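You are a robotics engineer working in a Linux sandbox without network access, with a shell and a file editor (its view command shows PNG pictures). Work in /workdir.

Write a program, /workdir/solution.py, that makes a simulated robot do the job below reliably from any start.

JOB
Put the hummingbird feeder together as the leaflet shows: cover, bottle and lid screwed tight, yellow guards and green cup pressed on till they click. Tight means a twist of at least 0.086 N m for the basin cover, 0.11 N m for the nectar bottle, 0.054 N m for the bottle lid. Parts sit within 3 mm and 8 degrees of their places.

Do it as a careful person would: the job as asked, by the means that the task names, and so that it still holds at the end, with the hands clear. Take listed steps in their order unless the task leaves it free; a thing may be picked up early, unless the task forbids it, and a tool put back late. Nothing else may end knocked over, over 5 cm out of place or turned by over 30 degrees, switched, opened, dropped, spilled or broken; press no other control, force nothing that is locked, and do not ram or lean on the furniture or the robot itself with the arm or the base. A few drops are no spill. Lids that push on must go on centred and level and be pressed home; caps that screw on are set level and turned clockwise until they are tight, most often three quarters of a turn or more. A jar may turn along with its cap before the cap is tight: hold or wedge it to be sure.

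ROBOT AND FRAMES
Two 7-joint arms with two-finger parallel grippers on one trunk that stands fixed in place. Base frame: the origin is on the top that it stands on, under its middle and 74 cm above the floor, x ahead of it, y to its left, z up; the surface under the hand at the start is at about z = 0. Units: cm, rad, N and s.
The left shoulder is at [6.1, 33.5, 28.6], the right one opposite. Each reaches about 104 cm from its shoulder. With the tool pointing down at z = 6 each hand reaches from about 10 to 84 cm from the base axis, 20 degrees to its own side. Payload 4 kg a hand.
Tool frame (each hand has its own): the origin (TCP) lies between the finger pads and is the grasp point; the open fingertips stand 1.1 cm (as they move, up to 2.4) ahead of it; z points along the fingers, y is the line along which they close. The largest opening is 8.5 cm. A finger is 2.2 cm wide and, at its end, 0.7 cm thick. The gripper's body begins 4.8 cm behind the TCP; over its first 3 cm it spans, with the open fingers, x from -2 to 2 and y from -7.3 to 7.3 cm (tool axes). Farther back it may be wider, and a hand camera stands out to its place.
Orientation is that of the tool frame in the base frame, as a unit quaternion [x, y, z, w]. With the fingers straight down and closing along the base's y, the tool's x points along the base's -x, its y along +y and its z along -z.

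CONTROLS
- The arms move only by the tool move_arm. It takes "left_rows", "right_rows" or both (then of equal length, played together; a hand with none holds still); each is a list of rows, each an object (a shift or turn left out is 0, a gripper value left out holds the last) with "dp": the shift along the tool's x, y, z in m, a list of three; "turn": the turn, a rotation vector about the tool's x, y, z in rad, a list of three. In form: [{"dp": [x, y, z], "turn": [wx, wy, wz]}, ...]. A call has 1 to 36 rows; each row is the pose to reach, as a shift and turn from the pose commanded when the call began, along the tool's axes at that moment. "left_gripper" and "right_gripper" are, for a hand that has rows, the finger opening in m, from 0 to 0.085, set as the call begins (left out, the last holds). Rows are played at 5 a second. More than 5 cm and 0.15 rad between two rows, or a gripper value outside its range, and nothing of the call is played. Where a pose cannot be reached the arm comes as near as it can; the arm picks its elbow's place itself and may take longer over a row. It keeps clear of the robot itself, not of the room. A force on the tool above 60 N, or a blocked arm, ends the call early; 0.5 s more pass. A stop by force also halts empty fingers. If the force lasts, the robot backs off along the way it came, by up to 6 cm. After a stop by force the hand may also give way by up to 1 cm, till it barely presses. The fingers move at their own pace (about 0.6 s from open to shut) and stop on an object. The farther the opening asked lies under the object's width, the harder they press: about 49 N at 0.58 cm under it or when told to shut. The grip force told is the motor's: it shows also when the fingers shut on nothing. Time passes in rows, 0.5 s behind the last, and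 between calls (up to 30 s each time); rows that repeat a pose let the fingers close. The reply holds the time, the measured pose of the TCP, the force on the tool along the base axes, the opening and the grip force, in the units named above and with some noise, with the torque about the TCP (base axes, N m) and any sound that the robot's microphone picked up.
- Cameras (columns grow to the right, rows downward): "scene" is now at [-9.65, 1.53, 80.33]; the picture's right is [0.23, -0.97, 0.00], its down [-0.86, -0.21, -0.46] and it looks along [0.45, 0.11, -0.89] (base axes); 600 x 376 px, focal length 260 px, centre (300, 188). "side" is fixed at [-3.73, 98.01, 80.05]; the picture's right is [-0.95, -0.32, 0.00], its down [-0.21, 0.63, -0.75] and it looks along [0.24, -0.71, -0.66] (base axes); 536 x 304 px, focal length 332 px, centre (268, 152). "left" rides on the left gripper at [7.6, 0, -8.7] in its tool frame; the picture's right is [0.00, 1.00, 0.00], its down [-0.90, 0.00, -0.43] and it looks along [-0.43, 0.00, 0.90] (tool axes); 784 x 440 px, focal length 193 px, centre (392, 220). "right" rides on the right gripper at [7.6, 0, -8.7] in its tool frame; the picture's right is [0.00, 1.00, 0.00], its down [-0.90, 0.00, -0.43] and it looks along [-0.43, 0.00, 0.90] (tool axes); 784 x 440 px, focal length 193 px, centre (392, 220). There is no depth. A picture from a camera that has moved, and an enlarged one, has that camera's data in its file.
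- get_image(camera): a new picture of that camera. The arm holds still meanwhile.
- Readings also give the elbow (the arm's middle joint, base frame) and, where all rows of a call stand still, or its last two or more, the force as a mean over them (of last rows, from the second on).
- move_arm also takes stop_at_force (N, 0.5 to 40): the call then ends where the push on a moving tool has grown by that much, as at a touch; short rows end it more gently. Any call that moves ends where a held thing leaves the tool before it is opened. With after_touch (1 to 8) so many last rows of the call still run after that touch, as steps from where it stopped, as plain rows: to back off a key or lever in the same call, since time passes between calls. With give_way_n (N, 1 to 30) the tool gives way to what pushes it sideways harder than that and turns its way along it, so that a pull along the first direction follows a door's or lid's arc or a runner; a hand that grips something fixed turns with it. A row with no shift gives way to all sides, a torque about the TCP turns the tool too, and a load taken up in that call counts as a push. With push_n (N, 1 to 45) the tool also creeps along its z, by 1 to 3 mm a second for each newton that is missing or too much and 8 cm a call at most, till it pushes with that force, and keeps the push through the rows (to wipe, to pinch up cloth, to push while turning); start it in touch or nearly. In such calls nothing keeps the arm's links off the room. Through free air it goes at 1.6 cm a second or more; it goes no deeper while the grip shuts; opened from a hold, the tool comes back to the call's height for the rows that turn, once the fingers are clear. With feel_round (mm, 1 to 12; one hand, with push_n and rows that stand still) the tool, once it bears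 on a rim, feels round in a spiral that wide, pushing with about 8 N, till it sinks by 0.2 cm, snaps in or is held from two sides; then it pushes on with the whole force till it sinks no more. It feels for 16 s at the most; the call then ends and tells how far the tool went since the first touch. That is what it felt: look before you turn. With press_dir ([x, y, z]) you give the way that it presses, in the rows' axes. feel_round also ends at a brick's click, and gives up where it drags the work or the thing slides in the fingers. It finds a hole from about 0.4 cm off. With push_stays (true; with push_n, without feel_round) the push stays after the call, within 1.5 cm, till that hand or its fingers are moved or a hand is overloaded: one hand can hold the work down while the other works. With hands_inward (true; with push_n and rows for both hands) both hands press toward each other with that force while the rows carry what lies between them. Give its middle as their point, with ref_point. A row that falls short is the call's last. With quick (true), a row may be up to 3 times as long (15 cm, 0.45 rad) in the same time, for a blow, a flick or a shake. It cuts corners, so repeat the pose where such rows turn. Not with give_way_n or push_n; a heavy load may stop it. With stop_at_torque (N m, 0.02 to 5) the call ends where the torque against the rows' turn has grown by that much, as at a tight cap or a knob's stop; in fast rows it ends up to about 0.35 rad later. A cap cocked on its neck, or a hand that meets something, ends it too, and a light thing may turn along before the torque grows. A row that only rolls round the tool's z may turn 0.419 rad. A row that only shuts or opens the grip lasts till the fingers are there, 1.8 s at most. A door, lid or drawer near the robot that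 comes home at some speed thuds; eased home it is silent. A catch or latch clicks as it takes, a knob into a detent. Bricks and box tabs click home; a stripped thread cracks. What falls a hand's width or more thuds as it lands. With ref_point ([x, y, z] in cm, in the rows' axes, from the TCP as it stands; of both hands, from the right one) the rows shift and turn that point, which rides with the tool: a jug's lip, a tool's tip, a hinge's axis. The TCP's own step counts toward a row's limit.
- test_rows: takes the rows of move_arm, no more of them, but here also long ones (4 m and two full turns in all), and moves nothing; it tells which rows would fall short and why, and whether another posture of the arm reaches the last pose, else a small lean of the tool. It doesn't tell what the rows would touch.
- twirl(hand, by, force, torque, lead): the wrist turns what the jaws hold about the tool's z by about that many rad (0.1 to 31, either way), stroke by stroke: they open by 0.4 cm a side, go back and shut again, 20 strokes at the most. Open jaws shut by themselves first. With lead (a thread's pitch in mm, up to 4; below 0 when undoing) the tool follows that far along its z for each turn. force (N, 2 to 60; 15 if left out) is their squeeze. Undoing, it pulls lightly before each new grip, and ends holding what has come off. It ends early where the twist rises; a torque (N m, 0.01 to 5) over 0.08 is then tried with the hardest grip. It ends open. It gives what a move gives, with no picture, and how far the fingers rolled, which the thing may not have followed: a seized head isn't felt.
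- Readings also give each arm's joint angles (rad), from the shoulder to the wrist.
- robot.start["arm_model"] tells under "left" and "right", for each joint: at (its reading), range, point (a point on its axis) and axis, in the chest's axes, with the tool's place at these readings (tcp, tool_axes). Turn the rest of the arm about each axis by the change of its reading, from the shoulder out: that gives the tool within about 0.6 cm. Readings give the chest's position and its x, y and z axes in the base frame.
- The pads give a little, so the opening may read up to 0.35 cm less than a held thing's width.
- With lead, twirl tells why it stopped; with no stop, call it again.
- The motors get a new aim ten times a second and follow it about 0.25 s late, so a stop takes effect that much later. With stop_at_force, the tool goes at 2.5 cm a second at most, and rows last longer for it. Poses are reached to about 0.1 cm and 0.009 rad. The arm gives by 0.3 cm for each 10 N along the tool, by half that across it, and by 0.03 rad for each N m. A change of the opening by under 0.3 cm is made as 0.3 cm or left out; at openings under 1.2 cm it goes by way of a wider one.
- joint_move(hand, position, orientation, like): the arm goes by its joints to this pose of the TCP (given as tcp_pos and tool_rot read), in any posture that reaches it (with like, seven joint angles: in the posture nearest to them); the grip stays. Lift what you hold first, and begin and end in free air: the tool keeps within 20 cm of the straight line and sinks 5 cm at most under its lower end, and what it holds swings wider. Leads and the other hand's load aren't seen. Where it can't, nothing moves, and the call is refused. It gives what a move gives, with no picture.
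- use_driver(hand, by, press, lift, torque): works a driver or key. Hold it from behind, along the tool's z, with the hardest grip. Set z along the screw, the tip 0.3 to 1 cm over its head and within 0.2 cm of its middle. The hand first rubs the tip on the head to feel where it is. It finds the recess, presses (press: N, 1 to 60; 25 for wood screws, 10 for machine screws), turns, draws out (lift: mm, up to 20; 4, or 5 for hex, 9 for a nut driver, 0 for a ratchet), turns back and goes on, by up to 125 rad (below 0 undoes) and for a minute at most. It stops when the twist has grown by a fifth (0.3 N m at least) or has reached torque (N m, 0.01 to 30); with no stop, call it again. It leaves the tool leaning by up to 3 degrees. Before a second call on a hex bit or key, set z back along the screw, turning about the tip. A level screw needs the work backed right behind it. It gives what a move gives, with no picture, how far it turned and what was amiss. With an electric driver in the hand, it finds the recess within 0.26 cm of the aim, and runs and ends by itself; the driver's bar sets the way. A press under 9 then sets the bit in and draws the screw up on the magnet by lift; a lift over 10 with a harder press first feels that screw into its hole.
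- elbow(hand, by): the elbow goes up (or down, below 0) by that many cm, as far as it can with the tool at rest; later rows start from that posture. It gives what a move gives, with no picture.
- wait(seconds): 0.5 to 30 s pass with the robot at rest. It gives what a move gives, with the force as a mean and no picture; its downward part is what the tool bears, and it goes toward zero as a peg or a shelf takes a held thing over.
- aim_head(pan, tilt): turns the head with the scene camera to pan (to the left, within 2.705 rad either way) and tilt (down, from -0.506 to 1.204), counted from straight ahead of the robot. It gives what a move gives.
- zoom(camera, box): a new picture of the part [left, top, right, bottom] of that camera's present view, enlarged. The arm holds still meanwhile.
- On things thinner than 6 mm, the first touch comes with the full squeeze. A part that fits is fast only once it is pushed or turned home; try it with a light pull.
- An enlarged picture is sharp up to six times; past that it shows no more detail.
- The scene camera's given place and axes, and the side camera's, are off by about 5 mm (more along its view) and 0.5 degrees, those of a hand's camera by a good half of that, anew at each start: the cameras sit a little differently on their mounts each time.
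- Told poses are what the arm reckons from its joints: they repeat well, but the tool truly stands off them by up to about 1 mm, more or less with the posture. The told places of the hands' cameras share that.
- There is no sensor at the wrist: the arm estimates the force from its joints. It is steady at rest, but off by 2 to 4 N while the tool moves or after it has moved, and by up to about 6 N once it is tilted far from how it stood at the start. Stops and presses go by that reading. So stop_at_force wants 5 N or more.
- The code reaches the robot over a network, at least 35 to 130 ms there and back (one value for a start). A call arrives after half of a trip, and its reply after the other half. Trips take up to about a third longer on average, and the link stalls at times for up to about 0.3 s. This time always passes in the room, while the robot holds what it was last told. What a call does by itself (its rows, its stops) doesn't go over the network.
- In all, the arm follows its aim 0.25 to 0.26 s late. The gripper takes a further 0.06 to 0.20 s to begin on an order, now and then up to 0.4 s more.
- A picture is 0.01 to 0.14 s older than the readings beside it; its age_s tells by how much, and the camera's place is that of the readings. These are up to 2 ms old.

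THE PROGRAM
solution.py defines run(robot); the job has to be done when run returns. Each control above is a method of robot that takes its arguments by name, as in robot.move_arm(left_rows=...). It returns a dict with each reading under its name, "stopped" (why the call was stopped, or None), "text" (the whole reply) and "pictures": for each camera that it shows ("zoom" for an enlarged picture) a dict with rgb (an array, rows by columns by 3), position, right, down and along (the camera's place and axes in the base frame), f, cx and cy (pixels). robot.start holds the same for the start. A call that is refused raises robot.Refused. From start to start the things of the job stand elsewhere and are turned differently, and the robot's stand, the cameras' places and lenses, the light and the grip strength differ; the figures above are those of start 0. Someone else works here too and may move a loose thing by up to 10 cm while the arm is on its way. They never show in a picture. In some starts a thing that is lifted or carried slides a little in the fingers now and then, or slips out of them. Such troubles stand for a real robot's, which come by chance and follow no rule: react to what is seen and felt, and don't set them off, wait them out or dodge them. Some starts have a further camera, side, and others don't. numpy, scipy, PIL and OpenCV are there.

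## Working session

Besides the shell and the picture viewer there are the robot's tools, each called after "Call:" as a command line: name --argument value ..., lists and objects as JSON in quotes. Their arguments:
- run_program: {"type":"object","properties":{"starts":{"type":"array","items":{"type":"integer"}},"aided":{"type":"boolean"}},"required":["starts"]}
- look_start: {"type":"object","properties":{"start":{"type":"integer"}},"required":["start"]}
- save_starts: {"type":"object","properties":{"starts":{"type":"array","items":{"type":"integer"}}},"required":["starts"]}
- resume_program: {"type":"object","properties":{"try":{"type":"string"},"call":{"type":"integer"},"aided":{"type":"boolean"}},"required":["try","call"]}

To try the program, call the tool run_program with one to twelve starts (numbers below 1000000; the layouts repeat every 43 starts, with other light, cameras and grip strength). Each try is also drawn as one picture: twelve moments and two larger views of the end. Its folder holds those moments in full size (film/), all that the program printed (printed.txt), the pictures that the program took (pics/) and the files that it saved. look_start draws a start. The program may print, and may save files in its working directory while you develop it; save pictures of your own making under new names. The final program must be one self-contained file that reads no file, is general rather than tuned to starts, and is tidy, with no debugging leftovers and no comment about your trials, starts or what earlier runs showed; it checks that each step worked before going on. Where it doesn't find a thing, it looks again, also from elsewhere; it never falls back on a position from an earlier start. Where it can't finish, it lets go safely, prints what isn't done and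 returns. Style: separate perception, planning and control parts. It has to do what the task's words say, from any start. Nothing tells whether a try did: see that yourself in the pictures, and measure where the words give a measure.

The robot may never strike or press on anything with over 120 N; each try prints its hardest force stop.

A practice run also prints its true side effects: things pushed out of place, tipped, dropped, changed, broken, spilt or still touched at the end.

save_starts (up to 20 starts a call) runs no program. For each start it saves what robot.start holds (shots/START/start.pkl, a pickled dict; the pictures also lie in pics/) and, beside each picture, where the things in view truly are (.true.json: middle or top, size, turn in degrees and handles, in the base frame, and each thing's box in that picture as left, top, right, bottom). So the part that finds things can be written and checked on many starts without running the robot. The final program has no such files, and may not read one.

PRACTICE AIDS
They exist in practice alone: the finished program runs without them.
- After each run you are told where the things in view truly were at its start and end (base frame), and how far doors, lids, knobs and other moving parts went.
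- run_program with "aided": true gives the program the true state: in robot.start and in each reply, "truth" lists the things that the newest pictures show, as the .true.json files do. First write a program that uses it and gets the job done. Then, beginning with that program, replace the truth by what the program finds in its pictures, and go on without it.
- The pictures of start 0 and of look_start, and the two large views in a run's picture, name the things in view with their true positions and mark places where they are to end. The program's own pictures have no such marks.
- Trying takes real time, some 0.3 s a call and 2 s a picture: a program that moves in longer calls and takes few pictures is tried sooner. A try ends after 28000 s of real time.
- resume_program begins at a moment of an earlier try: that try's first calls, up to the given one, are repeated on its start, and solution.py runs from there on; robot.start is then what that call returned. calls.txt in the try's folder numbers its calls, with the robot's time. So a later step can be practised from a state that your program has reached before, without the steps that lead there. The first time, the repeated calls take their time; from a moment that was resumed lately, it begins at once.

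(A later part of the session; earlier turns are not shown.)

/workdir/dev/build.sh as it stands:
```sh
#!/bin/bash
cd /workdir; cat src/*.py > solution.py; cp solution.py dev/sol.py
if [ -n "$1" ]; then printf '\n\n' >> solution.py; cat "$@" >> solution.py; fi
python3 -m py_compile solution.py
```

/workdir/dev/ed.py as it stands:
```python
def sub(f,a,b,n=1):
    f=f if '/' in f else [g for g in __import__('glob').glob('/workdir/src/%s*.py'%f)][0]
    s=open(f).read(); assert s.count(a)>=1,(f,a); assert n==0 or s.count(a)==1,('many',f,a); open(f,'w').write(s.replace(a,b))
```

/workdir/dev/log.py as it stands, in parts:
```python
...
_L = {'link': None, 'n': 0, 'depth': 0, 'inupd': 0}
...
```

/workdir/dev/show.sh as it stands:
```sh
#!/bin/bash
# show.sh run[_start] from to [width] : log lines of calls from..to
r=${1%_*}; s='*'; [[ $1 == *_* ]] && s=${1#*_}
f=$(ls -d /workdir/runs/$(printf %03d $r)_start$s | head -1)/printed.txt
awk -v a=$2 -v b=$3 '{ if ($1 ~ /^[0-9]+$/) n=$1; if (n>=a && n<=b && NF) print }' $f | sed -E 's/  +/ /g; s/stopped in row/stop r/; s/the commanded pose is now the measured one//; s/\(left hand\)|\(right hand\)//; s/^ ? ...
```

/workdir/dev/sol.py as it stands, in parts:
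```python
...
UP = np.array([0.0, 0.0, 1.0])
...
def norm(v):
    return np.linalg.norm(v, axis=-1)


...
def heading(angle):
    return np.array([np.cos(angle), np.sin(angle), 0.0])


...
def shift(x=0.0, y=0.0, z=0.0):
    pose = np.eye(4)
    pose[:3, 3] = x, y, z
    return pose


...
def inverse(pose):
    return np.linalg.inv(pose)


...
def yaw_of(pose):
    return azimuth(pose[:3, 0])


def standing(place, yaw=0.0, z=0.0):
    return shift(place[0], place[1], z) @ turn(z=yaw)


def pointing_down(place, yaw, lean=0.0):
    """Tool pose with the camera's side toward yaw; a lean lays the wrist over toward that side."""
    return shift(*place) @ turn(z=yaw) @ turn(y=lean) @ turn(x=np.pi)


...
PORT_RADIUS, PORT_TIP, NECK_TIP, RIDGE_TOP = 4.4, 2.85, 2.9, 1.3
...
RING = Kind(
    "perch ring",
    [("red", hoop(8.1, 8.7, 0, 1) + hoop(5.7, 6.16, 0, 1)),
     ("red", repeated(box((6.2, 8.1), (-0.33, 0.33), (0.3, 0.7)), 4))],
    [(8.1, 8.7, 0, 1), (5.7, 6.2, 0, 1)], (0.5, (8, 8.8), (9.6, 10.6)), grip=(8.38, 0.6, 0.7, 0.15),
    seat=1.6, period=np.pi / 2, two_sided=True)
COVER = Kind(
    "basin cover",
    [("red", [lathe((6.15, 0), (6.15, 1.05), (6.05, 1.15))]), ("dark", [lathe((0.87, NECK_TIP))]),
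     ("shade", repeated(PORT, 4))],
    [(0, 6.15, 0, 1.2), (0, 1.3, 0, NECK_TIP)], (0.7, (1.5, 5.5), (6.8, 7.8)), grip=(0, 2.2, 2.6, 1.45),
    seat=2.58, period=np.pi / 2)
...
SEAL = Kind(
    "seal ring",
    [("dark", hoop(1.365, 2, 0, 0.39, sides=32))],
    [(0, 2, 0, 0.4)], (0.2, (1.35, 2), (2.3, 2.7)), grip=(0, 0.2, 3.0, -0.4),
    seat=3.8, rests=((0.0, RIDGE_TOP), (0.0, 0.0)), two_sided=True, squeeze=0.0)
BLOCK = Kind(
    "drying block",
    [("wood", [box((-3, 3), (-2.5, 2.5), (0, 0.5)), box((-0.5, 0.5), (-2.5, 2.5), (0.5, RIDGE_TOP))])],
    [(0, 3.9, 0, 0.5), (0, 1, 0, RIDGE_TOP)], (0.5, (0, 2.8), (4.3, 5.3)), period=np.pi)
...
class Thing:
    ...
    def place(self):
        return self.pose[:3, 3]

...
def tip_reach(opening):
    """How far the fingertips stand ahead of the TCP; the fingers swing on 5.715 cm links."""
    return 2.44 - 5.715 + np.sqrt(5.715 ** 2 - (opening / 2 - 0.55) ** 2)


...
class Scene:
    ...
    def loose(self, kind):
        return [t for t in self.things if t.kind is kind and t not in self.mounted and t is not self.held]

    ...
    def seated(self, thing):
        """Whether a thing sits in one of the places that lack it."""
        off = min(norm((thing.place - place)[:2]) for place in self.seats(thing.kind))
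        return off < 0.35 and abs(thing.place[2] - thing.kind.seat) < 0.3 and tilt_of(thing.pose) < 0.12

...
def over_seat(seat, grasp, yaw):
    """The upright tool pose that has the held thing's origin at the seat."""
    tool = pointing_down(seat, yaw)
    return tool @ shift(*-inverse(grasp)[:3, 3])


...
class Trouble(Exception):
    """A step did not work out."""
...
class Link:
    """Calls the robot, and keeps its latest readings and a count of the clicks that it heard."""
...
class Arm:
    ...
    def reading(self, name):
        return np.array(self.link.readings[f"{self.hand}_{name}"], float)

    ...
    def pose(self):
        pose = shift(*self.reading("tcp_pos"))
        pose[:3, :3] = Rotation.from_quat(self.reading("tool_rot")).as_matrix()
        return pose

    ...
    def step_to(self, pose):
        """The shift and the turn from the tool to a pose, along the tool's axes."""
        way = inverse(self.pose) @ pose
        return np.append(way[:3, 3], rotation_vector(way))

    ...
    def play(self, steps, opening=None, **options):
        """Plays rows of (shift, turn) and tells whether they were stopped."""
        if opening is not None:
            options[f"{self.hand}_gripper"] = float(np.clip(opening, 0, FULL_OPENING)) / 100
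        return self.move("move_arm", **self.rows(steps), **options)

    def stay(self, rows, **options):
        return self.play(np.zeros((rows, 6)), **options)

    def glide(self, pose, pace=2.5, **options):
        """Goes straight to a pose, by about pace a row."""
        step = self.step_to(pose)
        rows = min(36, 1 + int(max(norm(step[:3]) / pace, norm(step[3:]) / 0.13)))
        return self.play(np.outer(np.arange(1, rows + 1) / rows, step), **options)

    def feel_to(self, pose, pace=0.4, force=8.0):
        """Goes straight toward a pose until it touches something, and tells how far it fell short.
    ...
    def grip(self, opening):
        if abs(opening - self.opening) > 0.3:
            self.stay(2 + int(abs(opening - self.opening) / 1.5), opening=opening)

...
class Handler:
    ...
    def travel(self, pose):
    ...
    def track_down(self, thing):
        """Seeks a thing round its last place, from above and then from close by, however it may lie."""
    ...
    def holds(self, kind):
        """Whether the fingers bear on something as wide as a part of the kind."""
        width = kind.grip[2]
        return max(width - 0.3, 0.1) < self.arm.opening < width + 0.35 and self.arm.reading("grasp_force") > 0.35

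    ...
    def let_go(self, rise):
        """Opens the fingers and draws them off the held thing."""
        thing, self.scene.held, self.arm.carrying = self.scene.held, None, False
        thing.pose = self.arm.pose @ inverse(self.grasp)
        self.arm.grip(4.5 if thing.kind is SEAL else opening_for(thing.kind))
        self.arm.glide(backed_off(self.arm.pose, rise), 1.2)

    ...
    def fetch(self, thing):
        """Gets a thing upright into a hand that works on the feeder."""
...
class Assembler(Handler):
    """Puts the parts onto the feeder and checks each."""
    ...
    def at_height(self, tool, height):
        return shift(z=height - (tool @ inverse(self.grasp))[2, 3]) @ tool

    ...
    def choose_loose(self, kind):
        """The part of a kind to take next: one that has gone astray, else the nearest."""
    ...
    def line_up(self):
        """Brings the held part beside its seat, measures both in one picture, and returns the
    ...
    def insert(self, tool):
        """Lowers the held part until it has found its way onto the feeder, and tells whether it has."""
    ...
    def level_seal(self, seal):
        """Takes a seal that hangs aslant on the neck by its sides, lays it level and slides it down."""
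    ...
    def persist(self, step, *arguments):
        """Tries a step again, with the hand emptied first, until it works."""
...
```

```bash
cd /workdir && cat dev/e_slip.py; cat dev/e_seal.py; ls dev
```

```text
def _run(robot):
    A = Assembler(Link(robot)); A.persist(A.begin); sc = A.scene
    under = [0.9]
    def squeeze(kind): A.arm.stay(6, opening=kind.grip[2] - under[0])
    A.squeeze = squeeze
    def check_hold():
        t = sc.held
        if t:
            t.pose = A.arm.pose @ inverse(A.grasp)
            if A.arm.reading('grasp_force') < 1.0 or A.arm.opening < A.width - 0.2: A.lose()
    A.check_hold = check_hold
    def tru(kind): return [(t['centre'][:2], t['tilt'], t['foot_top_z']) for t in A.link.readings.get('truth', []) if t['name'] == kind.name]
    rng = np.random.default_rng(1); n = 0
    for cyc in range(44):
        kind = GUARD
        c = [t for t in sc.loose(kind)]
        if not c or cyc % 8 == 7:
            A.search = A.search
            A.park(*HANDS); A.link.call('get_image', camera='scene'); T = tru(kind)
            sc.things = [t for t in sc.things if t.kind is not kind] + [Thing(kind, standing(p)) for p, tilt, z in T if z[0] < 0.3]
            c = sc.loose(kind)
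            if not c: break
        thing = c[cyc % len(c)]; under[0] = (0.1, 0.1, 0.04, 0.9)[cyc % 4] if 0 else (0.12, 0.06)[cyc % 2]
        try:
            p0 = thing.place.copy()
            move = A.take(thing, lambda: next(iter(A.planner.takes(thing, HANDS, True)), None))
            g = A.arm.reading('grasp_force'); w = A.arm.opening
            spots = A.planner.spots(12); spots = spots[(A.planner.floor_room(spots, [thing])[0] > 5) & (A.planner.floor_room(spots, [thing])[1] > 10) & (abs(norm(spots - p0) - 30) < 5) & (abs(A.planner.reach(move.hand, spots) - 45) < 12)]
            goal = A.planner.set_downs(thing, move, np.eye(4), spots[rng.choice(len(spots), 3)])[0].goal
            A.set_down(goal)
            print('CYC', cyc, _L['n'], 'under', under[0], 'g', g, 'w', w, 'ok', _truth(kind.name, thing.middle), flush=True)
        except (Trouble, IndexError, ValueError) as e:
            print('CYC', cyc, _L['n'], 'under', under[0], 'EVENT', e, 'at', A.arm.pose[:3, 3], 'w', A.arm.opening, tru(kind), flush=True)
            if sc.held:
                sc.things.remove(sc.held); sc.held = None; A.arm.grip(3)

def _tr(name='seal ring'):
    return [t for t in _L['link'].readings['truth'] if t['name'] == name][0]
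def _st(A):
    t, c = _tr(), _tr('basin cover'); arm = A.arm
    d = arm.pose[:3, :3].T @ np.append(np.subtract(t['centre'][:2], c['centre'][:2]), 0)
    return '[w%.2f g%.1f t%d z%.2f d%.1f,%.1f]' % (arm.opening, arm.reading('grasp_force'), min(t['tilt'], 180 - t['tilt']), np.mean(t['foot_top_z']) - 0.2, d[0], d[1])

def _put_back(A, seal, block):
    arm = A.arm
    arm.carrying = False
    arm.glide(shift(z=1.2) @ arm.pose, 0.3); arm.glide(shift(z=1.5) @ arm.pose, 0.3, opening=3.0); arm.stay(2)
    t = _tr(); pose = standing(t['centre'], yaw_of(seal.pose), np.mean(t['foot_top_z']) - 0.2)
    if pose[2, 3] < 6: raise Trouble('stayed on the neck')
    arm.glide(pointing_down(arm.pose[:3, 3], yaw_of(arm.pose)))
    t = _tr(); pose = standing(t['centre'], yaw_of(seal.pose), np.mean(t['foot_top_z']) - 0.2)
    A.grasp = inverse(pose) @ arm.pose
    b = A.scene.loose(BLOCK)[0]
    place = b.place + RIDGE_TOP * UP if block else np.array([46., 6, 0.0])
    tool = min((over_seat(place, A.grasp, yaw_of(b.pose) + k * np.pi) for k in (0, 1)), key=lambda p: norm(arm.step_to(p)[3:]))
    tool = shift(z=finger_lift(tool, SEAL)) @ tool
    A.scene.held = None
    A.travel(shift(z=4) @ tool); arm.glide(shift(z=1) @ tool); arm.glide(shift(z=-0.05) @ tool, 0.3)
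    A.scene.held = seal; A.let_go(6); seal.pose = standing(place, 0, place[2])

def _run(robot):
    A = Assembler(Link(robot))
    A.persist(A.begin); A.persist(A.place_basin)
    for kind in (RING, COVER): A.persist(A.mount, kind)
    seal = A.choose_loose(SEAL); res = []
    for trial in range(22):
        try:
            res.append('%d ' % trial)
            A.empty_hand()
            if seal not in A.scene.things: A.scene.things.append(seal); A.track_down(seal)
            if norm((seal.middle - A.scene.site)[:2]) < 1.3:
                if tilt_of(seal.pose) < 0.1:
                    res[-1] += 'seated'; arm = A.arm
                    tool = pointing_down(seal.place * (1, 1, 0) + (3.85 + tip_reach(4)) * UP, yaw_of(arm.pose))
                    A.travel(shift(z=4) @ tool); arm.glide(shift(z=1) @ tool); arm.feel_to(tool); arm.stay(5, opening=3.8); A.scene.held = seal; A.grasp = inverse(seal.pose) @ tool
                    arm.glide(shift(z=2.5) @ tool, 0.3); res[-1] += _st(A); arm.glide(shift(z=2.5, x=12) @ tool, 0.5); A.let_go(4); A.track_down(seal); continue
                res[-1] += 'LEVEL' + _st(A); A.level_seal(seal); res[-1] += _st(A)
            else:
                res[-1] += 'from z%.1f t%.0f ' % (seal.place[2], np.degrees(tilt_of(seal.pose))); A.fetch(seal); res[-1] += _st(A)[:12]
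                off = (0.1 if trial % 3 else 0.0) * heading(trial * 2.4)
                A.insert(A.line_up() @ shift(*off)); res[-1] += ' off%s' % off[:2] + _st(A)
            t = _tr()['tilt']
            if min(t, 180 - t) > 12: A.let_go(4); A.track_down(seal)
            else: _put_back(A, seal, trial % 3 == 0)
        except Trouble as e:
            res[-1] += ' trouble %s' % e
    _L['troubles'] = []; print('RESULTS\n' + '\n'.join(res)); print(' ' * 1500)
_resume.py
bak
build.sh
bundle.py
e_body.py
e_kin.py
e_pos.py
e_seal.py
e_slip.py
e_survey.py
e_top.py
e_top2.py
ed.py
last.sh
layouts.py
log.py
mkresume.py
montage.py
off.py
per.py
pic.py
replay.py
show.sh
sol.py
t_bottle.py
t_detect.py
t_guard.py
t_held.py
t_heldg.py
t_heldlog.py
t_leaf.py
t_moat.py
t_pan.py
t_plan.py
t_route.py
t_stray.py
t_table.py
x_base.py
```

```bash
cd /workdir && for d in dev/bak/src_*; do echo $d; grep -A4 '^SEAL = ' $d/20_parts.py | tail -2; done; ls dev/bak; ls runs | tr '\n' ' ' | cut -c1-2500; grep -l "RESULTS" runs/*/printed.txt
```

```text
dev/bak/src_054
    [(0, 2, 0, 0.4)], (0.2, (1.35, 2), (2.3, 2.7)), grip=(0, 0.2, 3.1, -0.4),
    seat=3.8, rests=((0.0, RIDGE_TOP), (0.0, 0.0)))
dev/bak/src_056pre
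    [(0, 2, 0, 0.4)], (0.2, (1.35, 2), (2.3, 2.7)), grip=(0, 0.2, 3.1, -0.4),
    seat=3.8, rests=((0.0, RIDGE_TOP), (0.0, 0.0)), two_sided=True)
dev/bak/src_057pre
    [(0, 2, 0, 0.4)], (0.2, (1.35, 2), (2.3, 2.7)), grip=(0, 0.2, 3.1, -0.4),
    seat=3.8, rests=((0.0, RIDGE_TOP), (0.0, 0.0)), two_sided=True, squeeze=0.0)
dev/bak/src_061pre
    [(0, 2, 0, 0.4)], (0.2, (1.35, 2), (2.3, 2.7)), grip=(0, 0.2, 2.85, -0.4),
    seat=3.8, rests=((0.0, RIDGE_TOP), (0.0, 0.0)), two_sided=True, squeeze=0.05)
dev/bak/src_062
    [(0, 2, 0, 0.4)], (0.2, (1.35, 2), (2.3, 2.7)), grip=(0, 0.2, 3.0, -0.4),
    seat=3.8, rests=((0.0, RIDGE_TOP), (0.0, 0.0)), two_sided=True, squeeze=0.0)
src_054
src_056pre
src_057pre
src_061pre
src_062
004_start0 005_start0 006_start0 007_start0 008_start0 009_start0 010_start0 011_start0 012_start0 013_start0 014_start0 015_start0 016_start0 017_start24 018_start0 019_start0 020_start0 021_start0 022_start0 023_start0 024_start0 025_start0 026_start0 027_start0 028_start0 029_start0 030_start0 031_start0 032_start0 033_start0 034_start0 035_start0 036_start0 037_start0 038_start0 039_start0 040_start0 041_start0 042_start0 043_start0 044_start0 045_start0 046_start0 047_start0 048_start0 049_start0 050_start1 050_start22 050_start3 050_start34 050_start5 050_start8 051_start44 051_start48 052_start1 052_start22 052_start3 052_start34 052_start5 052_start8 053_start34 054_start1 054_start3 054_start34 054_start5 055_start1 055_start34 056_start1 056_start22 056_start34 056_start5 057_start5 058_start5 059_start5 060_start5 061_start10 061_start12 061_start14 061_start17 061_start2 061_start4 062_start10 062_start11 062_start12 062_start14 062_start2 062_start25 062_start6 062_start7 
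runs/058_start5/printed.txt
runs/059_start5/printed.txt
runs/060_start5/printed.txt
```

```bash
cd /workdir && for r in 058 059 060; do echo == $r; sed -n '/^RESULTS/,/^ *$/p' runs/${r}_start5/printed.txt | cut -c1-170 | head -24; done; grep -n "gripper: 0.03[0-9]*\}" runs/0[234]*/printed.txt 2>/dev/null | head -0; grep -h -A14 "> close_on ring .* z1.30" runs/04[0-9]*/printed.txt | grep gripper | sed -E 's/.*(right|left)?\{/{/; s/F \[[^]]*\]//; s/q3.*//' | cut -c1-90 | head -12
```

```text
== 058
RESULTS
-- (0, 0) u5.90 w2.97 g1.7 t0 z5.90 d[0.1 0. ] Fz2.0
u5.70 w2.97 g2.6 t0 z5.70 d[0. 0.] Fz1.7
u5.59 w2.97 g2.1 t0 z5.60 d[0. 0.] Fz2.3
u5.44 w2.97 g2.2 t0 z5.50 d[0.1 0. ] Fz4.4
u5.27 w2.97 g2.2 t0 z5.50 d[0.1 0. ] Fz4.8
u5.15 w2.97 g2.8 t0 z5.50 d[0.1 0. ] Fz5.1
u4.87 w3.27 g0.1 t2 z5.50 d[ 0.1 -0.1] Fz3.1
u4.79 w3.12 g2.2 t1 z5.45 d[ 0.  -0.1] Fz3.4
u4.65 w3.09 g1.9 t2 z5.50 d[ 0.  -0.1] Fz2.7
-- (0, 0) u5.90 w3.15 g1.6 t1 z5.90 d[0.1 0. ] Fz-0.5
u5.69 w3.15 g1.6 t1 z5.70 d[0.1 0. ] Fz-0.5
u5.53 w3.15 g1.3 t0 z5.50 d[0.1 0. ] Fz-0.1
u5.42 w3.15 g0.7 t2 z5.50 d[0. 0.] Fz0.6
u5.19 w3.15 g1.7 t2 z5.45 d[-0.1 -0. ] Fz0.7
u5.12 w3.15 g0.8 t1 z5.45 d[-0.1 -0.1] Fz0.6
u4.90 w3.21 g1.8 t3 z5.40 d[-0.1 -0.1] Fz0.9
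u4.76 w3.15 g2.0 t3 z5.40 d[-0.2 -0.2] Fz0.5
u4.65 w3.21 g1.8 t4 z5.40 d[-0.2 -0.2] Fz1.0
1 trouble stayed on the neck
2 trouble the fingers missed the seal ring
3 trouble the fingers missed the seal ring
4 trouble the fingers missed the seal ring
                                                                                                                                                                          
== 059
RESULTS
0 None [0.15 0.  ][w3.15 g2 t0 z5.80 d0.2,-0.0][w3.15 g1 t20 z5.65 d-0.6,0.0][w2.97 g0 t154 z4.60 d-2.7,-0.9][w2.97 g0 t154 z4.60 d-3.0,-0.8][w2.97 g1 t154 z4.60 d-3.0,-0
1  trouble the seal ring slipped out of the fingers
2  trouble the fingers missed the seal ring
3  trouble the fingers missed the seal ring
4  trouble the fingers missed the seal ring
5  trouble the fingers missed the seal ring
6  trouble the seal ring slipped out of the fingers
7 3.6 [-0.07 -0.13][w3.12 g2 t180 z5.75 d-0.0,-0.1][w3.12 g1 t160 z5.45 d-0.8,-0.2][w3.60 g0 t141 z5.00 d-0.6,-0.2][w3.60 g1 t142 z5.00 d-0.2,-0.2][w3.63 g2 t142 z5.00 d-
8  FIN t39[w3.93 g30 t142 z5.00 d0.4,-0.0][w3.93 g29 t179 z4.80 d0.0,0.0][w3.93 g30 t178 z4.75 d0.0,0.0]
9 seated
                                                                                                                                                                          
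== 060
RESULTS
0 from z1.3 t0 [w2.91 g1.8  off[0. 0.][w3.48 g0.0 t0 z3.80 d-3.4,0.1] trouble stayed on the neck
1 from z3.9 t0 [w2.64 g3.1  off[-0.07  0.07][w3.51 g0.1 t0 z3.80 d-3.3,-0.2] trouble stayed on the neck
2 from z4.0 t0  trouble the fingers missed the seal ring
3 from z3.9 t0 [w2.91 g1.9  off[0. 0.][w3.48 g0.0 t0 z3.80 d-3.5,0.2] trouble stayed on the neck
4 from z3.8 t0 [w2.85 g2.4  off[-0.1  -0.02][w3.51 g0.1 t0 z3.80 d-3.3,0.0] trouble stayed on the neck
5 from z3.9 t0 [w2.88 g1.7  off[ 0.08 -0.05][w3.45 g0.1 t32 z4.80 d-2.2,0.0]
6 from z4.9 t33  trouble the fingers missed the seal ring
7 from z0.0 t0  trouble the fingers missed the seal ring
8 from z0.0 t0 [w2.88 g2.7  off[0.09 0.03][w3.57 g0.0 t0 z3.80 d-3.7,0.0] trouble stayed on the neck
9 from z3.8 t0  trouble the seal ring slipped out of the fingers
10 from z3.8 t0 [w2.76 g3.2  off[ 0.04 -0.09][w3.51 g0.0 t27 z4.65 d-2.9,0.1]
11 from z4.8 t26 [w2.79 g2.0  off[0.03 0.1 ][w3.51 g0.0 t36 z4.90 d-0.1,0.3]
12 LEVEL[w4.47 g0.2 t36 z4.90 d0.3,0.1][w3.96 g29.7 t1 z4.85 d-0.0,0.1] trouble stayed on the neck
13  trouble the seal ring is not where it was
14  trouble the seal ring is not where it was
15  trouble the seal ring is not where it was
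16  trouble the seal ring is not where it was
17  trouble the seal ring is not where it was
18  trouble the seal ring is not where it was
19  trouble the seal ring is not where it was
20  trouble the seal ring is not where it was
21  trouble the seal ring is not where it was
                                                                                                                                                                          
{'gripper': 0.031} [43.1, 3.48, 3.33]  Tz -0.01 w 3.15 g 1.1 
```

```bash
cd /workdir && for d in runs/05[0-6]_* runs/06[12]_*; do f=$d/printed.txt; n=$(grep -n "> fetch ring .* z1.30" $f | head -1 | cut -d: -f1); [ -z "$n" ] && continue; echo "$(basename $d) $(tail -n +$n $f | awk '/> insert/{p=1} p&&/ \. [lr] /{match($0,/w [0-9.]+ g [0-9.]+/); s=substr($0,RSTART,RLENGTH); match($0,/\[[-0-9.]+, [-0-9.]+, [-0-9.]+\] F/); z=substr($0,RSTART,RLENGTH); split(z,a,","); sub(/\] F/,"",a[3]); L[++k]=a[3] " " s} p&&/> inspect/{for(i=k-4;i<k;i++) printf "%s |", L[i]; match($0,/t[0-9]+ z\[.*/); print substr($0,RSTART,RLENGTH); exit}')"; done | sed 's/w //g; s/ g / g/g'
```

```text
050_start22  7.08 3.45 g0.4 | 6.55 3.92 g20.7 | 6.22 3.95 g23.7 | 6.22 4.55 g0.2 |t0 z[3.8, 4.2]
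054_start3  7.03 4.0 g19.2 | 6.05 4.0 g19.2 | 6.15 4.0 g18.7 | 6.15 4.48 g0.0 |t0 z[3.8, 4.2]
056_start22  7.33 3.15 g1.0 | 7.0 4.0 g28.3 | 6.23 4.0 g28.8 | 6.23 4.47 g0.0 |t0 z[3.8, 4.2]
056_start34  6.88 4.0 g27.9 | 6.61 4.0 g27.8 | 6.61 4.0 g28.5 | 6.61 4.47 g0.2 |t19 z[4.2, 6.0]
056_start5  7.29 3.15 g0.4 | 6.97 3.48 g0.3 | 6.21 3.87 g15.5 | 6.18 4.53 g0.0 |t0 z[3.8, 4.2]
061_start10  7.39 2.96 g0.9 | 7.14 4.01 g26.3 | 6.2 4.01 g23.6 | 6.2 4.49 g0.1 |t0 z[3.8, 4.2]
061_start14  7.37 3.13 g1.4 | 7.0 4.0 g27.4 | 6.2 4.0 g28.7 | 6.19 4.49 g0.0 |t0 z[3.8, 4.2]
061_start17  7.5 3.15 g1.7 | 7.17 3.95 g17.9 | 6.3 3.99 g21.0 | 6.28 4.48 g0.1 |t0 z[3.8, 4.2]
061_start2  7.5 3.08 g2.1 | 7.2 3.47 g0.8 | 6.24 4.0 g29.8 | 6.23 4.55 g0.1 |t0 z[3.8, 4.2]
061_start4  7.16 3.08 g1.5 | 6.87 3.91 g15.1 | 6.34 4.0 g20.3 | 6.33 4.49 g0.1 |t0 z[3.8, 4.2]
062_start10  7.5 3.09 g1.9 | 7.17 4.01 g24.8 | 6.2 4.01 g25.8 | 6.19 4.49 g0.0 |t0 z[3.8, 4.2]
062_start11  7.08 4.0 g21.5 | 6.79 4.0 g20.8 | 6.79 4.0 g21.1 | 6.55 4.49 g0.0 |t19 z[4.0, 6.1]
062_start12  6.97 3.79 g9.9 | 6.53 4.0 g25.9 | 6.21 4.0 g26.1 | 6.22 4.56 g0.0 |t0 z[3.8, 4.2]
062_start2  7.4 3.04 g1.8 | 6.98 3.44 g0.6 | 6.15 3.44 g0.1 | 6.15 4.52 g0.2 |t90 z[3.5, 8.1]
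062_start25  7.48 3.04 g2.0 | 7.12 3.49 g1.1 | 6.27 3.84 g13.5 | 6.24 4.49 g0.1 |t13 z[4.2, 5.8]
062_start6  7.49 3.04 g1.1 | 7.11 3.48 g1.0 | 6.32 3.92 g16.0 | 6.33 4.52 g0.0 |t0 z[3.8, 4.2]
062_start7  7.17 3.04 g1.1 | 6.92 4.0 g32.9 | 6.13 4.0 g32.7 | 6.13 4.56 g0.0 |t0 z[3.8, 4.2]
```

```bash
cd /workdir && cat > dev/e_seal.py <<'EOF'

def _tr(name='seal ring'):
    return [t for t in _L['link'].readings['truth'] if t['name'] == name][0]
def _state(A):
    t, c = _tr(), _tr('basin cover')
    d = A.arm.pose[:3, :3].T @ np.append(np.subtract(t['centre'][:2], c['centre'][:2]), 0)
    return min(t['tilt'], 180 - t['tilt']), np.mean(t['foot_top_z']) - 0.2, d
def _st(A, grip=True):
    tilt, z, d = _state(A)
    return '[%st%d z%.1f %.1f,%.1f]' % ('w%.1f g%.0f ' % (A.arm.opening, A.arm.reading('grasp_force')) if grip else '', tilt, z, d[0], d[1])
def _seated(A):
    tilt, z, d = _state(A); return tilt < 4 and z < 3.95 and norm(d) < 0.4
_Z = np.eye(6)[2]
def _wobble_down(A):
    arm = A.arm
    arm.play([(0.16 * np.sin(i * np.pi / 2 + 0), 0, 0.035 * i, 0, 0, 0) for i in range(1, 13)])
    arm.feel_to(A.at_height(arm.pose, SEAL.seat + 0.45), 0.2, 5)
def _r1(A, log):
    arm = A.arm; arm.glide(A.at_height(arm.pose, 5.45), 0.25); arm.carrying = False; log(_st(A))
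    arm.stay(4, opening=4.2); log(_st(A))
def _r2(A, log):
    arm = A.arm; arm.glide(A.at_height(arm.pose, 5.4), 0.25); arm.carrying = False; log(_st(A))
    for opening in (3.45, 3.8):
        arm.stay(4, opening=opening); log(_st(A))
        if arm.reading('grasp_force') > 5 or arm.opening > opening + 0.2: _wobble_down(A); log(_st(A)); return
def _r3(A, log):
    arm = A.arm; arm.glide(A.at_height(arm.pose, 5.4), 0.25); arm.carrying = False; log(_st(A))
    arm.play([(0.12 * np.sin(i * np.pi / 2), 0, 0.02 * i, 0, 0, 0) for i in range(1, 9)], opening=3.75); log(_st(A))
    if arm.reading('grasp_force') > 5 or arm.opening > 3.9: _wobble_down(A); log(_st(A))
_RECIPES = [_r1, _r2, _r3]
def _lift_off(A, seal, log, to_block):
    arm, sc = A.arm, A.scene
    tool = pointing_down(sc.site + (3.86 + tip_reach(4)) * UP, yaw_of(arm.pose))
    arm.grip(4.6); A.travel(shift(z=3) @ tool); arm.glide(shift(z=1) @ tool); arm.feel_to(tool); arm.stay(4, opening=3.7)
    arm.glide(shift(z=2.8) @ tool, 0.3); arm.stay(3, opening=3.0)
    t = _tr(); z = np.mean(t['foot_top_z']) - 0.2
    if z < 6: log('LIFTFAIL' + _st(A)); arm.grip(4.6); return False
    seal.pose = standing(t['centre'], yaw_of(seal.pose), z); A.grasp = inverse(seal.pose) @ arm.pose; sc.held = seal
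    if to_block:
        b = sc.loose(BLOCK)[0]; place = b.place + RIDGE_TOP * UP
        tool = min((over_seat(place, A.grasp, yaw_of(b.pose) + k * np.pi / 2) for k in range(4)), key=lambda p: norm(arm.step_to(p)[3:]))
        A.travel(shift(z=4) @ tool); arm.glide(shift(z=1) @ tool); arm.glide(shift(z=0.0) @ tool, 0.3)
        A.let_go(6); seal.pose = standing(place, 0, place[2])
    return True
def _run(robot):
    A = Assembler(Link(robot))
    A.persist(A.begin); A.persist(A.place_basin)
    for kind in (RING, COVER): A.persist(A.mount, kind)
    seal = A.choose_loose(SEAL); res = []; sc = A.scene; bad = 0
    def log(s): res[-1] += s + ' '
    for trial in range(30):
        res.append('%d ' % trial)
        try:
            if not (sc.held and A.holds(SEAL)):
                if sc.held: A.let_go(4)
                if seal not in sc.things or bad: 
                    sc.things += [seal] * (seal not in sc.things); t = _tr(); seal.pose = standing(t['centre']); A.track_down(seal)
                if sc.seated(seal): _lift_off(A, seal, log, False); bad = 0; continue
                if norm((seal.middle - sc.site)[:2]) < 1.3: A.level_seal(seal); A.let_go(4.5); log('LEV' + _st(A, 0)); bad += 1; continue
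                log('from z%.1f' % seal.place[2]); A.fetch(seal)
            bad = 0; r = _RECIPES[trial % len(_RECIPES)]; log(r.__name__)
            A.slip_seal_on = lambda: r(A, log)
            A.insert(A.line_up() @ shift(*0.06 * heading(trial * 2.4)))
            A.let_go(4.5); log('OK' if _seated(A) else '=' + _st(A, 0))
            for _ in range(2):
                if not _seated(A):
                    seal.pose = standing(sc.site, 0, 3.8); A.track_down(seal)
                    if norm((seal.middle - sc.site)[:2]) > 1.3: raise Trouble('off')
                    A.level_seal(seal); A.let_go(4.5); log('LEV ' + ('OK' if _seated(A) else _st(A, 0)))
            if not (_seated(A) and _lift_off(A, seal, log, trial % 2 == 0)): bad += 1
        except Trouble as e:
            log('trouble %s' % str(e)[:40]); bad += 1
        if bad > 5: break
    _L['troubles'] = []; print('RESULTS\n' + '\n'.join(res)); print(' ' * 1500)
EOF
dev/build.sh dev/log.py dev/e_seal.py
```

```text
(no output)
```

Call:
run_program --starts '[5]' --aided true

```text
start 5: the program ran to its end; ended at 511 s after 342 calls; force stops 0; side effects: none; picture: runs/063_start5/film.png
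truly, at the start (base frame, cm): feeder basin middle [34.4, 21.0, 1.7], turned 149.0 degrees; perch ring middle [36.4, 45.2, 0.5], turned 117.0 degrees; port flower middle [28.0, -0.4, 0.4], turned -55.0 degrees; port flower middle [19.2, -23.6, 0.4], turned 61.0 degrees; port flower middle [30.9, 6.3, 0.4], turned -83.0 degrees; port flower middle [18.6, -0.4, 0.4], turned -172.0 degrees; seal ring middle [39.6, 2.4, 1.5], turned -95.0 degrees; basin cover middle [32.9, 67.2, 1.5], turned 29.0 degrees; bee guard middle [13.7, 30.2, 0.7], turned 51.0 degrees; bee guard middle [13.3, -2.6, 0.7], turned 31.0 degrees; bee guard middle [24.1, 7.0, 0.7], turned 103.0 degrees; bee guard middle [37.7, -28.5, 0.7], turned 166.0 degrees; nectar bottle middle [47.1, -13.6, 2.6], turned 22.0 degrees; bottle lid middle [17.2, 17.9, 1.2], turned -62.0 degrees; ant moat middle [7.0, -8.8, 2.4], turned -146.0 degrees; drying block middle [39.6, 2.4, 0.7], turned -95.0 degrees
truly, at the end (base frame, cm): feeder basin middle [34.4, 21.3, 1.7], turned 105.0 degrees; perch ring middle [34.4, 21.4, 2.1], turned 74.0 degrees; port flower middle [28.0, -0.4, 0.4], turned -55.0 degrees; port flower middle [19.2, -23.6, 0.4], turned 61.0 degrees; port flower middle [30.9, 6.3, 0.4], turned -83.0 degrees; port flower middle [18.6, -0.4, 0.4], turned -172.0 degrees; seal ring middle [34.6, 21.3, 5.1], turned -76.0 degrees; basin cover middle [34.4, 21.3, 4.0], turned -35.0 degrees; bee guard middle [13.7, 30.2, 0.7], turned 51.0 degrees; bee guard middle [13.3, -2.6, 0.7], turned 31.0 degrees; bee guard middle [24.1, 7.0, 0.7], turned 103.0 degrees; bee guard middle [37.7, -28.5, 0.7], turned 166.0 degrees; nectar bottle middle [47.1, -13.6, 2.6], turned 22.0 degrees; bottle lid middle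 [17.2, 17.9, 1.2], turned -62.0 degrees; ant moat middle [7.0, -8.8, 2.4], turned -146.0 degrees; drying block middle [39.6, 2.4, 0.7], turned -95.0 degrees
                                                                                                                                                                                                                                                              
                                                                                                                                                                                                                                                                                                                                                                                                                                                                                                                                                                                                                                                                                                                                                                                                                                                                                                                                                                                                                                                                                                                                                                                                                                                                                                                                                                                                                                                                                                                                                                                                                                                                                                                                                                                                                                                                                                                                                                                                                                                                   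                                                                                                                                                                                                                     
TROUBLES []
END calls 342 t 510.9 mounted 3
```

```bash
cd /workdir && sed -n '/^RESULTS/,/^ *$/p' runs/063_start5/printed.txt | cut -c1-200 | grep .
```

```text
RESULTS
0 from z1.3 _r1 [w3.1 g1 t0 z5.5 0.2,0.0] [w4.2 g0 t15 z4.9 0.1,0.0] =[t15 z4.8 0.1,0.0] LEV OK LIFTFAIL[w3.0 g0 t0 z3.8 0.0,0.0] 
1 LIFTFAIL[w3.0 g0 t0 z3.8 0.0,0.0] 
2 LIFTFAIL[w3.0 g0 t0 z3.8 -0.0,-0.1] 
3 LIFTFAIL[w3.0 g0 t12 z4.7 0.0,0.0] 
4 LIFTFAIL[w3.0 g0 t27 z4.9 0.0,0.1] 
5 LIFTFAIL[w3.0 g0 t28 z4.8 0.0,0.1] 
6 LIFTFAIL[w3.0 g0 t29 z4.9 0.0,0.1] 
7 LIFTFAIL[w3.0 g0 t28 z4.8 0.0,0.1] 
8 LIFTFAIL[w3.0 g0 t32 z4.9 0.1,0.2] 
9 LIFTFAIL[w3.0 g0 t32 z4.9 0.1,0.2] 
10 LIFTFAIL[w3.0 g0 t29 z4.8 -0.0,0.1] 
11 LIFTFAIL[w3.0 g0 t29 z4.8 -0.0,0.1] 
12 LIFTFAIL[w3.0 g0 t29 z4.8 -0.0,0.1] 
13 LIFTFAIL[w3.0 g0 t29 z4.8 -0.0,0.1] 
14 LIFTFAIL[w3.0 g0 t29 z4.8 -0.0,0.1] 
15 LIFTFAIL[w3.0 g0 t30 z4.8 0.1,0.2] 
16 LIFTFAIL[w3.0 g0 t30 z4.8 0.0,0.2] 
17 LIFTFAIL[w3.0 g0 t31 z4.9 0.0,0.2] 
18 LIFTFAIL[w3.0 g0 t31 z4.9 0.0,0.2] 
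19 LIFTFAIL[w3.0 g0 t29 z4.9 -0.0,0.1] 
20 LIFTFAIL[w3.0 g0 t30 z4.8 0.0,0.2] 
21 LIFTFAIL[w3.0 g0 t30 z4.8 0.0,0.2] 
22 LIFTFAIL[w3.0 g0 t31 z4.8 0.0,0.2] 
23 LIFTFAIL[w3.0 g0 t29 z4.9 0.0,0.2] 
24 LIFTFAIL[w3.0 g0 t28 z4.8 0.0,0.1] 
25 LIFTFAIL[w3.0 g0 t29 z4.9 0.0,0.2] 
26 LIFTFAIL[w3.0 g0 t30 z4.8 0.0,0.2] 
27 LIFTFAIL[w3.0 g0 t30 z4.8 0.0,0.2] 
28 LIFTFAIL[w3.0 g0 t28 z4.8 0.1,0.2] 
29 LIFTFAIL[w3.0 g0 t28 z4.8 0.1,0.2] 
                                                                                                                                                                                                        
```

```bash
cd /workdir && n=$(grep -n "gripper': 0.037" runs/063_start5/printed.txt | head -1 | cut -d: -f2 | awk '{print $1}'); dev/show.sh 63_5 $((n-16)) $((n+3)) 150 | grep -v "^ *[a-z]"; sed -n '/^RESULTS/,/^ *$/p' runs/060_start5/printed.txt | head -0; dev/show.sh 60_5 108 125 140 | grep " \. "
```

```text
112 . r J [34.14,11.98,15.1] F [-0.4,1.4,-1.4] Tz 0.0 w 8.52 g 0.0 
113 < examine ring [34.62 21.3 ] z4.96 y56 t16.4 s0.58 TRUE [34.6,21.1] y-77.0 t15 z[4.1,6.0] 
113 < track_down None ring [34.62 21.3 ] z4.96 y56 t16.4 s0.98 TRUE [34.6,21.1] y-77.0 t15 z[4.1,6.0] (1.3s cpu)
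114 . r 4r {gripper: 0.049} [34.15,12.0,15.09] F [-0.4,1.5,-1.4] Tz 0.01 w 4.92 g 0.1 
115 . r J [34.4,21.42,10.85] F [-0.3,1.1,-1.0] Tz -0.02 w 4.92 g 0.0 
115 > confirm ring [34.62 21.3 ] z4.96 y56 t16.4 s0.98 TRUE [34.6,21.1] y-77.0 t15 z[4.1,6.0]
116 < lies_as_thought True 
117 . r 1r [34.35,21.44,8.41] F [-0.2,-0.4,0.1] Tz -0.11 w 4.92 g 0.0 
118 . r 4r {saf: 8.0} [34.45,21.42,6.88] F [-0.3,0.1,0.6] Tz -0.01 w 4.92 g 0.0 
119 . r 5r {gripper: 0.034} [34.44,21.37,6.88] F [0.2,1.2,-0.3] Tz -0.05 w 3.93 g 24.3 
120 . r 4r [33.77,21.7,6.91] F [0.7,0.3,-0.7] Tz -0.01 w 3.93 g 24.0 
121 . r 4r {saf: 5} [33.72,21.67,6.34] F [-0.8,0.2,2.3] Tz 0.07 w 3.93 g 24.4 
122 . r 2r {gripper: 0.045} [33.7,21.69,6.23] F [-1.3,1.5,0.6] Tz 0.12 w 4.53 g 0.6 
123 . r 4r [32.84,22.13,10.72] F [-0.2,0.6,-1.9] Tz -0.12 w 4.53 g 0.1 
124 . r J [32.83,22.18,13.74] F [-0.3,1.3,-1.4] Tz -0.17 w 4.53 g 0.2 
125 . r J [34.58,21.16,9.13] F [-0.6,1.1,-1.1] Tz -0.04 w 4.53 g 0.1 
126 . r 1r [34.53,21.19,7.13] F [0.7,1.2,-0.3] Tz 0.02 w 4.53 g 0.1 
127 . r 3r {saf: 8.0} [34.51,21.12,6.04] F [-0.3,1.8,0.5] Tz 0.06 w 4.53 g 0.1 
128 . r 4r {gripper: 0.037} [34.52,21.14,6.08] F [0.0,2.2,0.2] Tz 0.03 w 3.87 g 7.2 
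129 . r 10r [34.6,21.13,8.53] F [-0.6,-0.4,-2.9] Tz -0.12 w 3.72 g 0.1 stop r 9 : the held thing left the tool; 
130 . r 3r {gripper: 0.03} [34.6,21.13,8.52] F [-0.6,-0.6,-3.0] Tz -0.1 w 3.0 g 0.1 
131 . r 3r {gripper: 0.046} [34.6,21.13,8.52] F [-0.6,-0.5,-3.0] Tz -0.1 w 4.59 g 0.1 
131 > track_down ring [34.4 21.2] z0.00 y0 t0.0 s0.98 TRUE [34.4,21.2] y-73.0 t0 z[3.8,4.2]
108 . l 3r {gripper: 0.045} [34.48,21.08,8.95] F [-0.3,2.1,1.3] Tz 0.02 w 4.47 g 0.1 
109 . l 3r [34.43,21.12,12.02] F [-2.3,-0.1,-1.0] Tz 0.05 w 4.47 g 0.1 
110 . l J [42.69,32.84,76.07] F [-0.2,0.6,1.1] Tz -0.13 w 4.47 g 0.0 
111 . r J [21.11,22.95,21.94] F [-0.2,1.3,-0.7] Tz 0.02 w 8.52 g 0.1 
113 . r J [42.67,10.48,21.99] F [-1.3,1.0,0.3] Tz 0.02 w 8.52 g 0.0 
115 . r J [23.68,15.07,13.89] F [-0.2,1.5,0.4] Tz 0.07 w 8.52 g 0.0 
117 . r J [38.9,15.05,13.85] F [-0.6,1.3,-0.8] Tz 0.0 w 8.52 g 0.0 
119 . r 4r {gripper: 0.049} [38.91,15.03,13.9] F [-1.2,1.2,-0.7] Tz -0.04 w 4.92 g 0.1 
120 . r J [31.19,20.02,11.86] F [0.7,1.2,-1.1] Tz -0.04 w 4.92 g 0.1 
122 . r 1r [31.2,20.0,11.83] F [-0.4,1.3,-0.5] Tz 0.0 w 4.92 g 0.1 
123 . r 9r {saf: 12} [31.27,19.98,7.4] F [-0.2,0.7,0.1] Tz 0.19 w 4.92 g 0.2 
124 . r 4r {saf: 10} [31.25,20.08,5.91] F [1.8,1.5,1.7] Tz 0.21 w 4.92 g 0.1 
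125 . r 6r {gripper: 0.028} [31.28,20.09,6.2] F [-0.1,2.1,4.5] Tz 0.12 w 2.67 g 4.0 
```

```bash
cd /workdir && python3 - <<'EOF'
import sys; sys.path.insert(0,'dev')
from ed import sub
f='/workdir/dev/e_seal.py'
sub(f,"""arm.stay(4, opening=3.7)
    arm.glide(shift(z=2.8) @ tool, 0.3); arm.stay(3, opening=3.0)
""","""op, pace = _LIFTS[_V[0] % len(_LIFTS)]; arm.stay(4, opening=op)
    arm.glide(shift(z=2.8) @ tool, pace); arm.stay(2)
""")
sub(f,"if z < 6: log('LIFTFAIL' + _st(A)); arm.grip(4.6); return False","if z < 6: log('LIFTFAIL%d' % (_V[0] % len(_LIFTS)) + _st(A)); _V[0] += 1; arm.grip(4.6); return False")
sub(f,"def _lift_off","_LIFTS = [(2.9, 0.15), (2.9, 1.4), (2.4, 0.3), (3.3, 0.1)]; _V = [0]\ndef _lift_off")
sub(f,"if sc.seated(seal): _lift_off(A, seal, log, False); bad = 0; continue","if _seated(A): bad = 0 if _lift_off(A, seal, log, False) else bad + 1; continue")
sub(f,"    for trial in range(30):\n","    for trial in range(36):\n        if bad > 7: break\n")
sub(f,"        if bad > 5: break\n","")
EOF
dev/build.sh dev/log.py dev/e_seal.py
```

```text
(no output)
```

Call:
run_program --starts '[5]' --aided true

```text
start 5: the program ran to its end; ended at 385 s after 252 calls; force stops 0; side effects: none; picture: runs/064_start5/film.png
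truly, at the start (base frame, cm): feeder basin middle [34.4, 21.0, 1.7], turned 149.0 degrees; perch ring middle [36.4, 45.2, 0.5], turned 117.0 degrees; port flower middle [28.0, -0.4, 0.4], turned -55.0 degrees; port flower middle [19.2, -23.6, 0.4], turned 61.0 degrees; port flower middle [30.9, 6.3, 0.4], turned -83.0 degrees; port flower middle [18.6, -0.4, 0.4], turned -172.0 degrees; seal ring middle [39.6, 2.4, 1.5], turned -95.0 degrees; basin cover middle [32.9, 67.2, 1.5], turned 29.0 degrees; bee guard middle [13.7, 30.2, 0.7], turned 51.0 degrees; bee guard middle [13.3, -2.6, 0.7], turned 31.0 degrees; bee guard middle [24.1, 7.0, 0.7], turned 103.0 degrees; bee guard middle [37.7, -28.5, 0.7], turned 166.0 degrees; nectar bottle middle [47.1, -13.6, 2.6], turned 22.0 degrees; bottle lid middle [17.2, 17.9, 1.2], turned -62.0 degrees; ant moat middle [7.0, -8.8, 2.4], turned -146.0 degrees; drying block middle [39.6, 2.4, 0.7], turned -95.0 degrees
truly, at the end (base frame, cm): feeder basin middle [34.2, 20.8, 1.7], turned 124.0 degrees; perch ring middle [34.3, 20.7, 2.1], turned 94.0 degrees; port flower middle [28.0, -0.4, 0.4], turned -55.0 degrees; port flower middle [19.2, -23.6, 0.4], turned 61.0 degrees; port flower middle [30.9, 6.3, 0.4], turned -83.0 degrees; port flower middle [18.6, -0.4, 0.4], turned -172.0 degrees; seal ring middle [34.4, 20.6, 5.1], turned -44.0 degrees; basin cover middle [34.2, 20.8, 4.0], turned -21.0 degrees; bee guard middle [13.7, 30.2, 0.7], turned 51.0 degrees; bee guard middle [13.3, -2.6, 0.7], turned 31.0 degrees; bee guard middle [24.1, 7.0, 0.7], turned 103.0 degrees; nectar bottle middle [47.1, -13.6, 2.6], turned 22.0 degrees; bottle lid middle [17.2, 17.9, 1.2], turned -62.0 degrees; ant moat middle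 [7.0, -8.8, 2.4], turned -146.0 degrees; leaflet middle [61.7, 37.4, 13.3], turned -91.0 degrees; drying block middle [39.6, 2.4, 0.7], turned -95.0 degrees
                                                                                                                                                                                                                                                              
                                                                                                                                                                                                                                                                                                                                                                                                                                                                                                                                                                                                                                                                                                                                                                                                                                                                                                                                                                                                                                                                                                                                                                                                                                                                                                                                                                                                                                                                                                                                                                                                                                                                                                                                                                                                                                                                                                                                                                                                                                                                   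                                                                                                                                                                                                                     
TROUBLES []
END calls 252 t 384.8 mounted 3
```

```bash
cd /workdir && sed -n '/^RESULTS/,/^ *$/p' runs/064_start5/printed.txt | cut -c1-200 | grep '[a-z]'
```

```text
0 from z1.3 _r1 [w3.0 g1 t0 z5.5 0.2,0.1] [w4.2 g0 t23 z4.9 0.1,0.0] =[t23 z4.9 0.1,0.0] LEV OK LIFTFAIL0[w2.9 g0 t20 z4.9 0.1,-0.1] 
1 LEV[t0 z3.8 0.0,0.0] 
3 _r1 [w3.0 g2 t1 z5.5 0.1,0.2] [w4.2 g0 t35 z4.9 0.1,0.3] =[t34 z4.9 0.1,0.3] LEV OK LIFTFAIL1[w3.0 g0 t34 z4.9 -0.0,-0.3] 
4 trouble neither arm has room 
5 trouble neither arm has room 
6 trouble neither arm has room 
7 trouble neither arm has room 
8 trouble neither arm has room 
9 trouble neither arm has room 
10 trouble neither arm has room 
```

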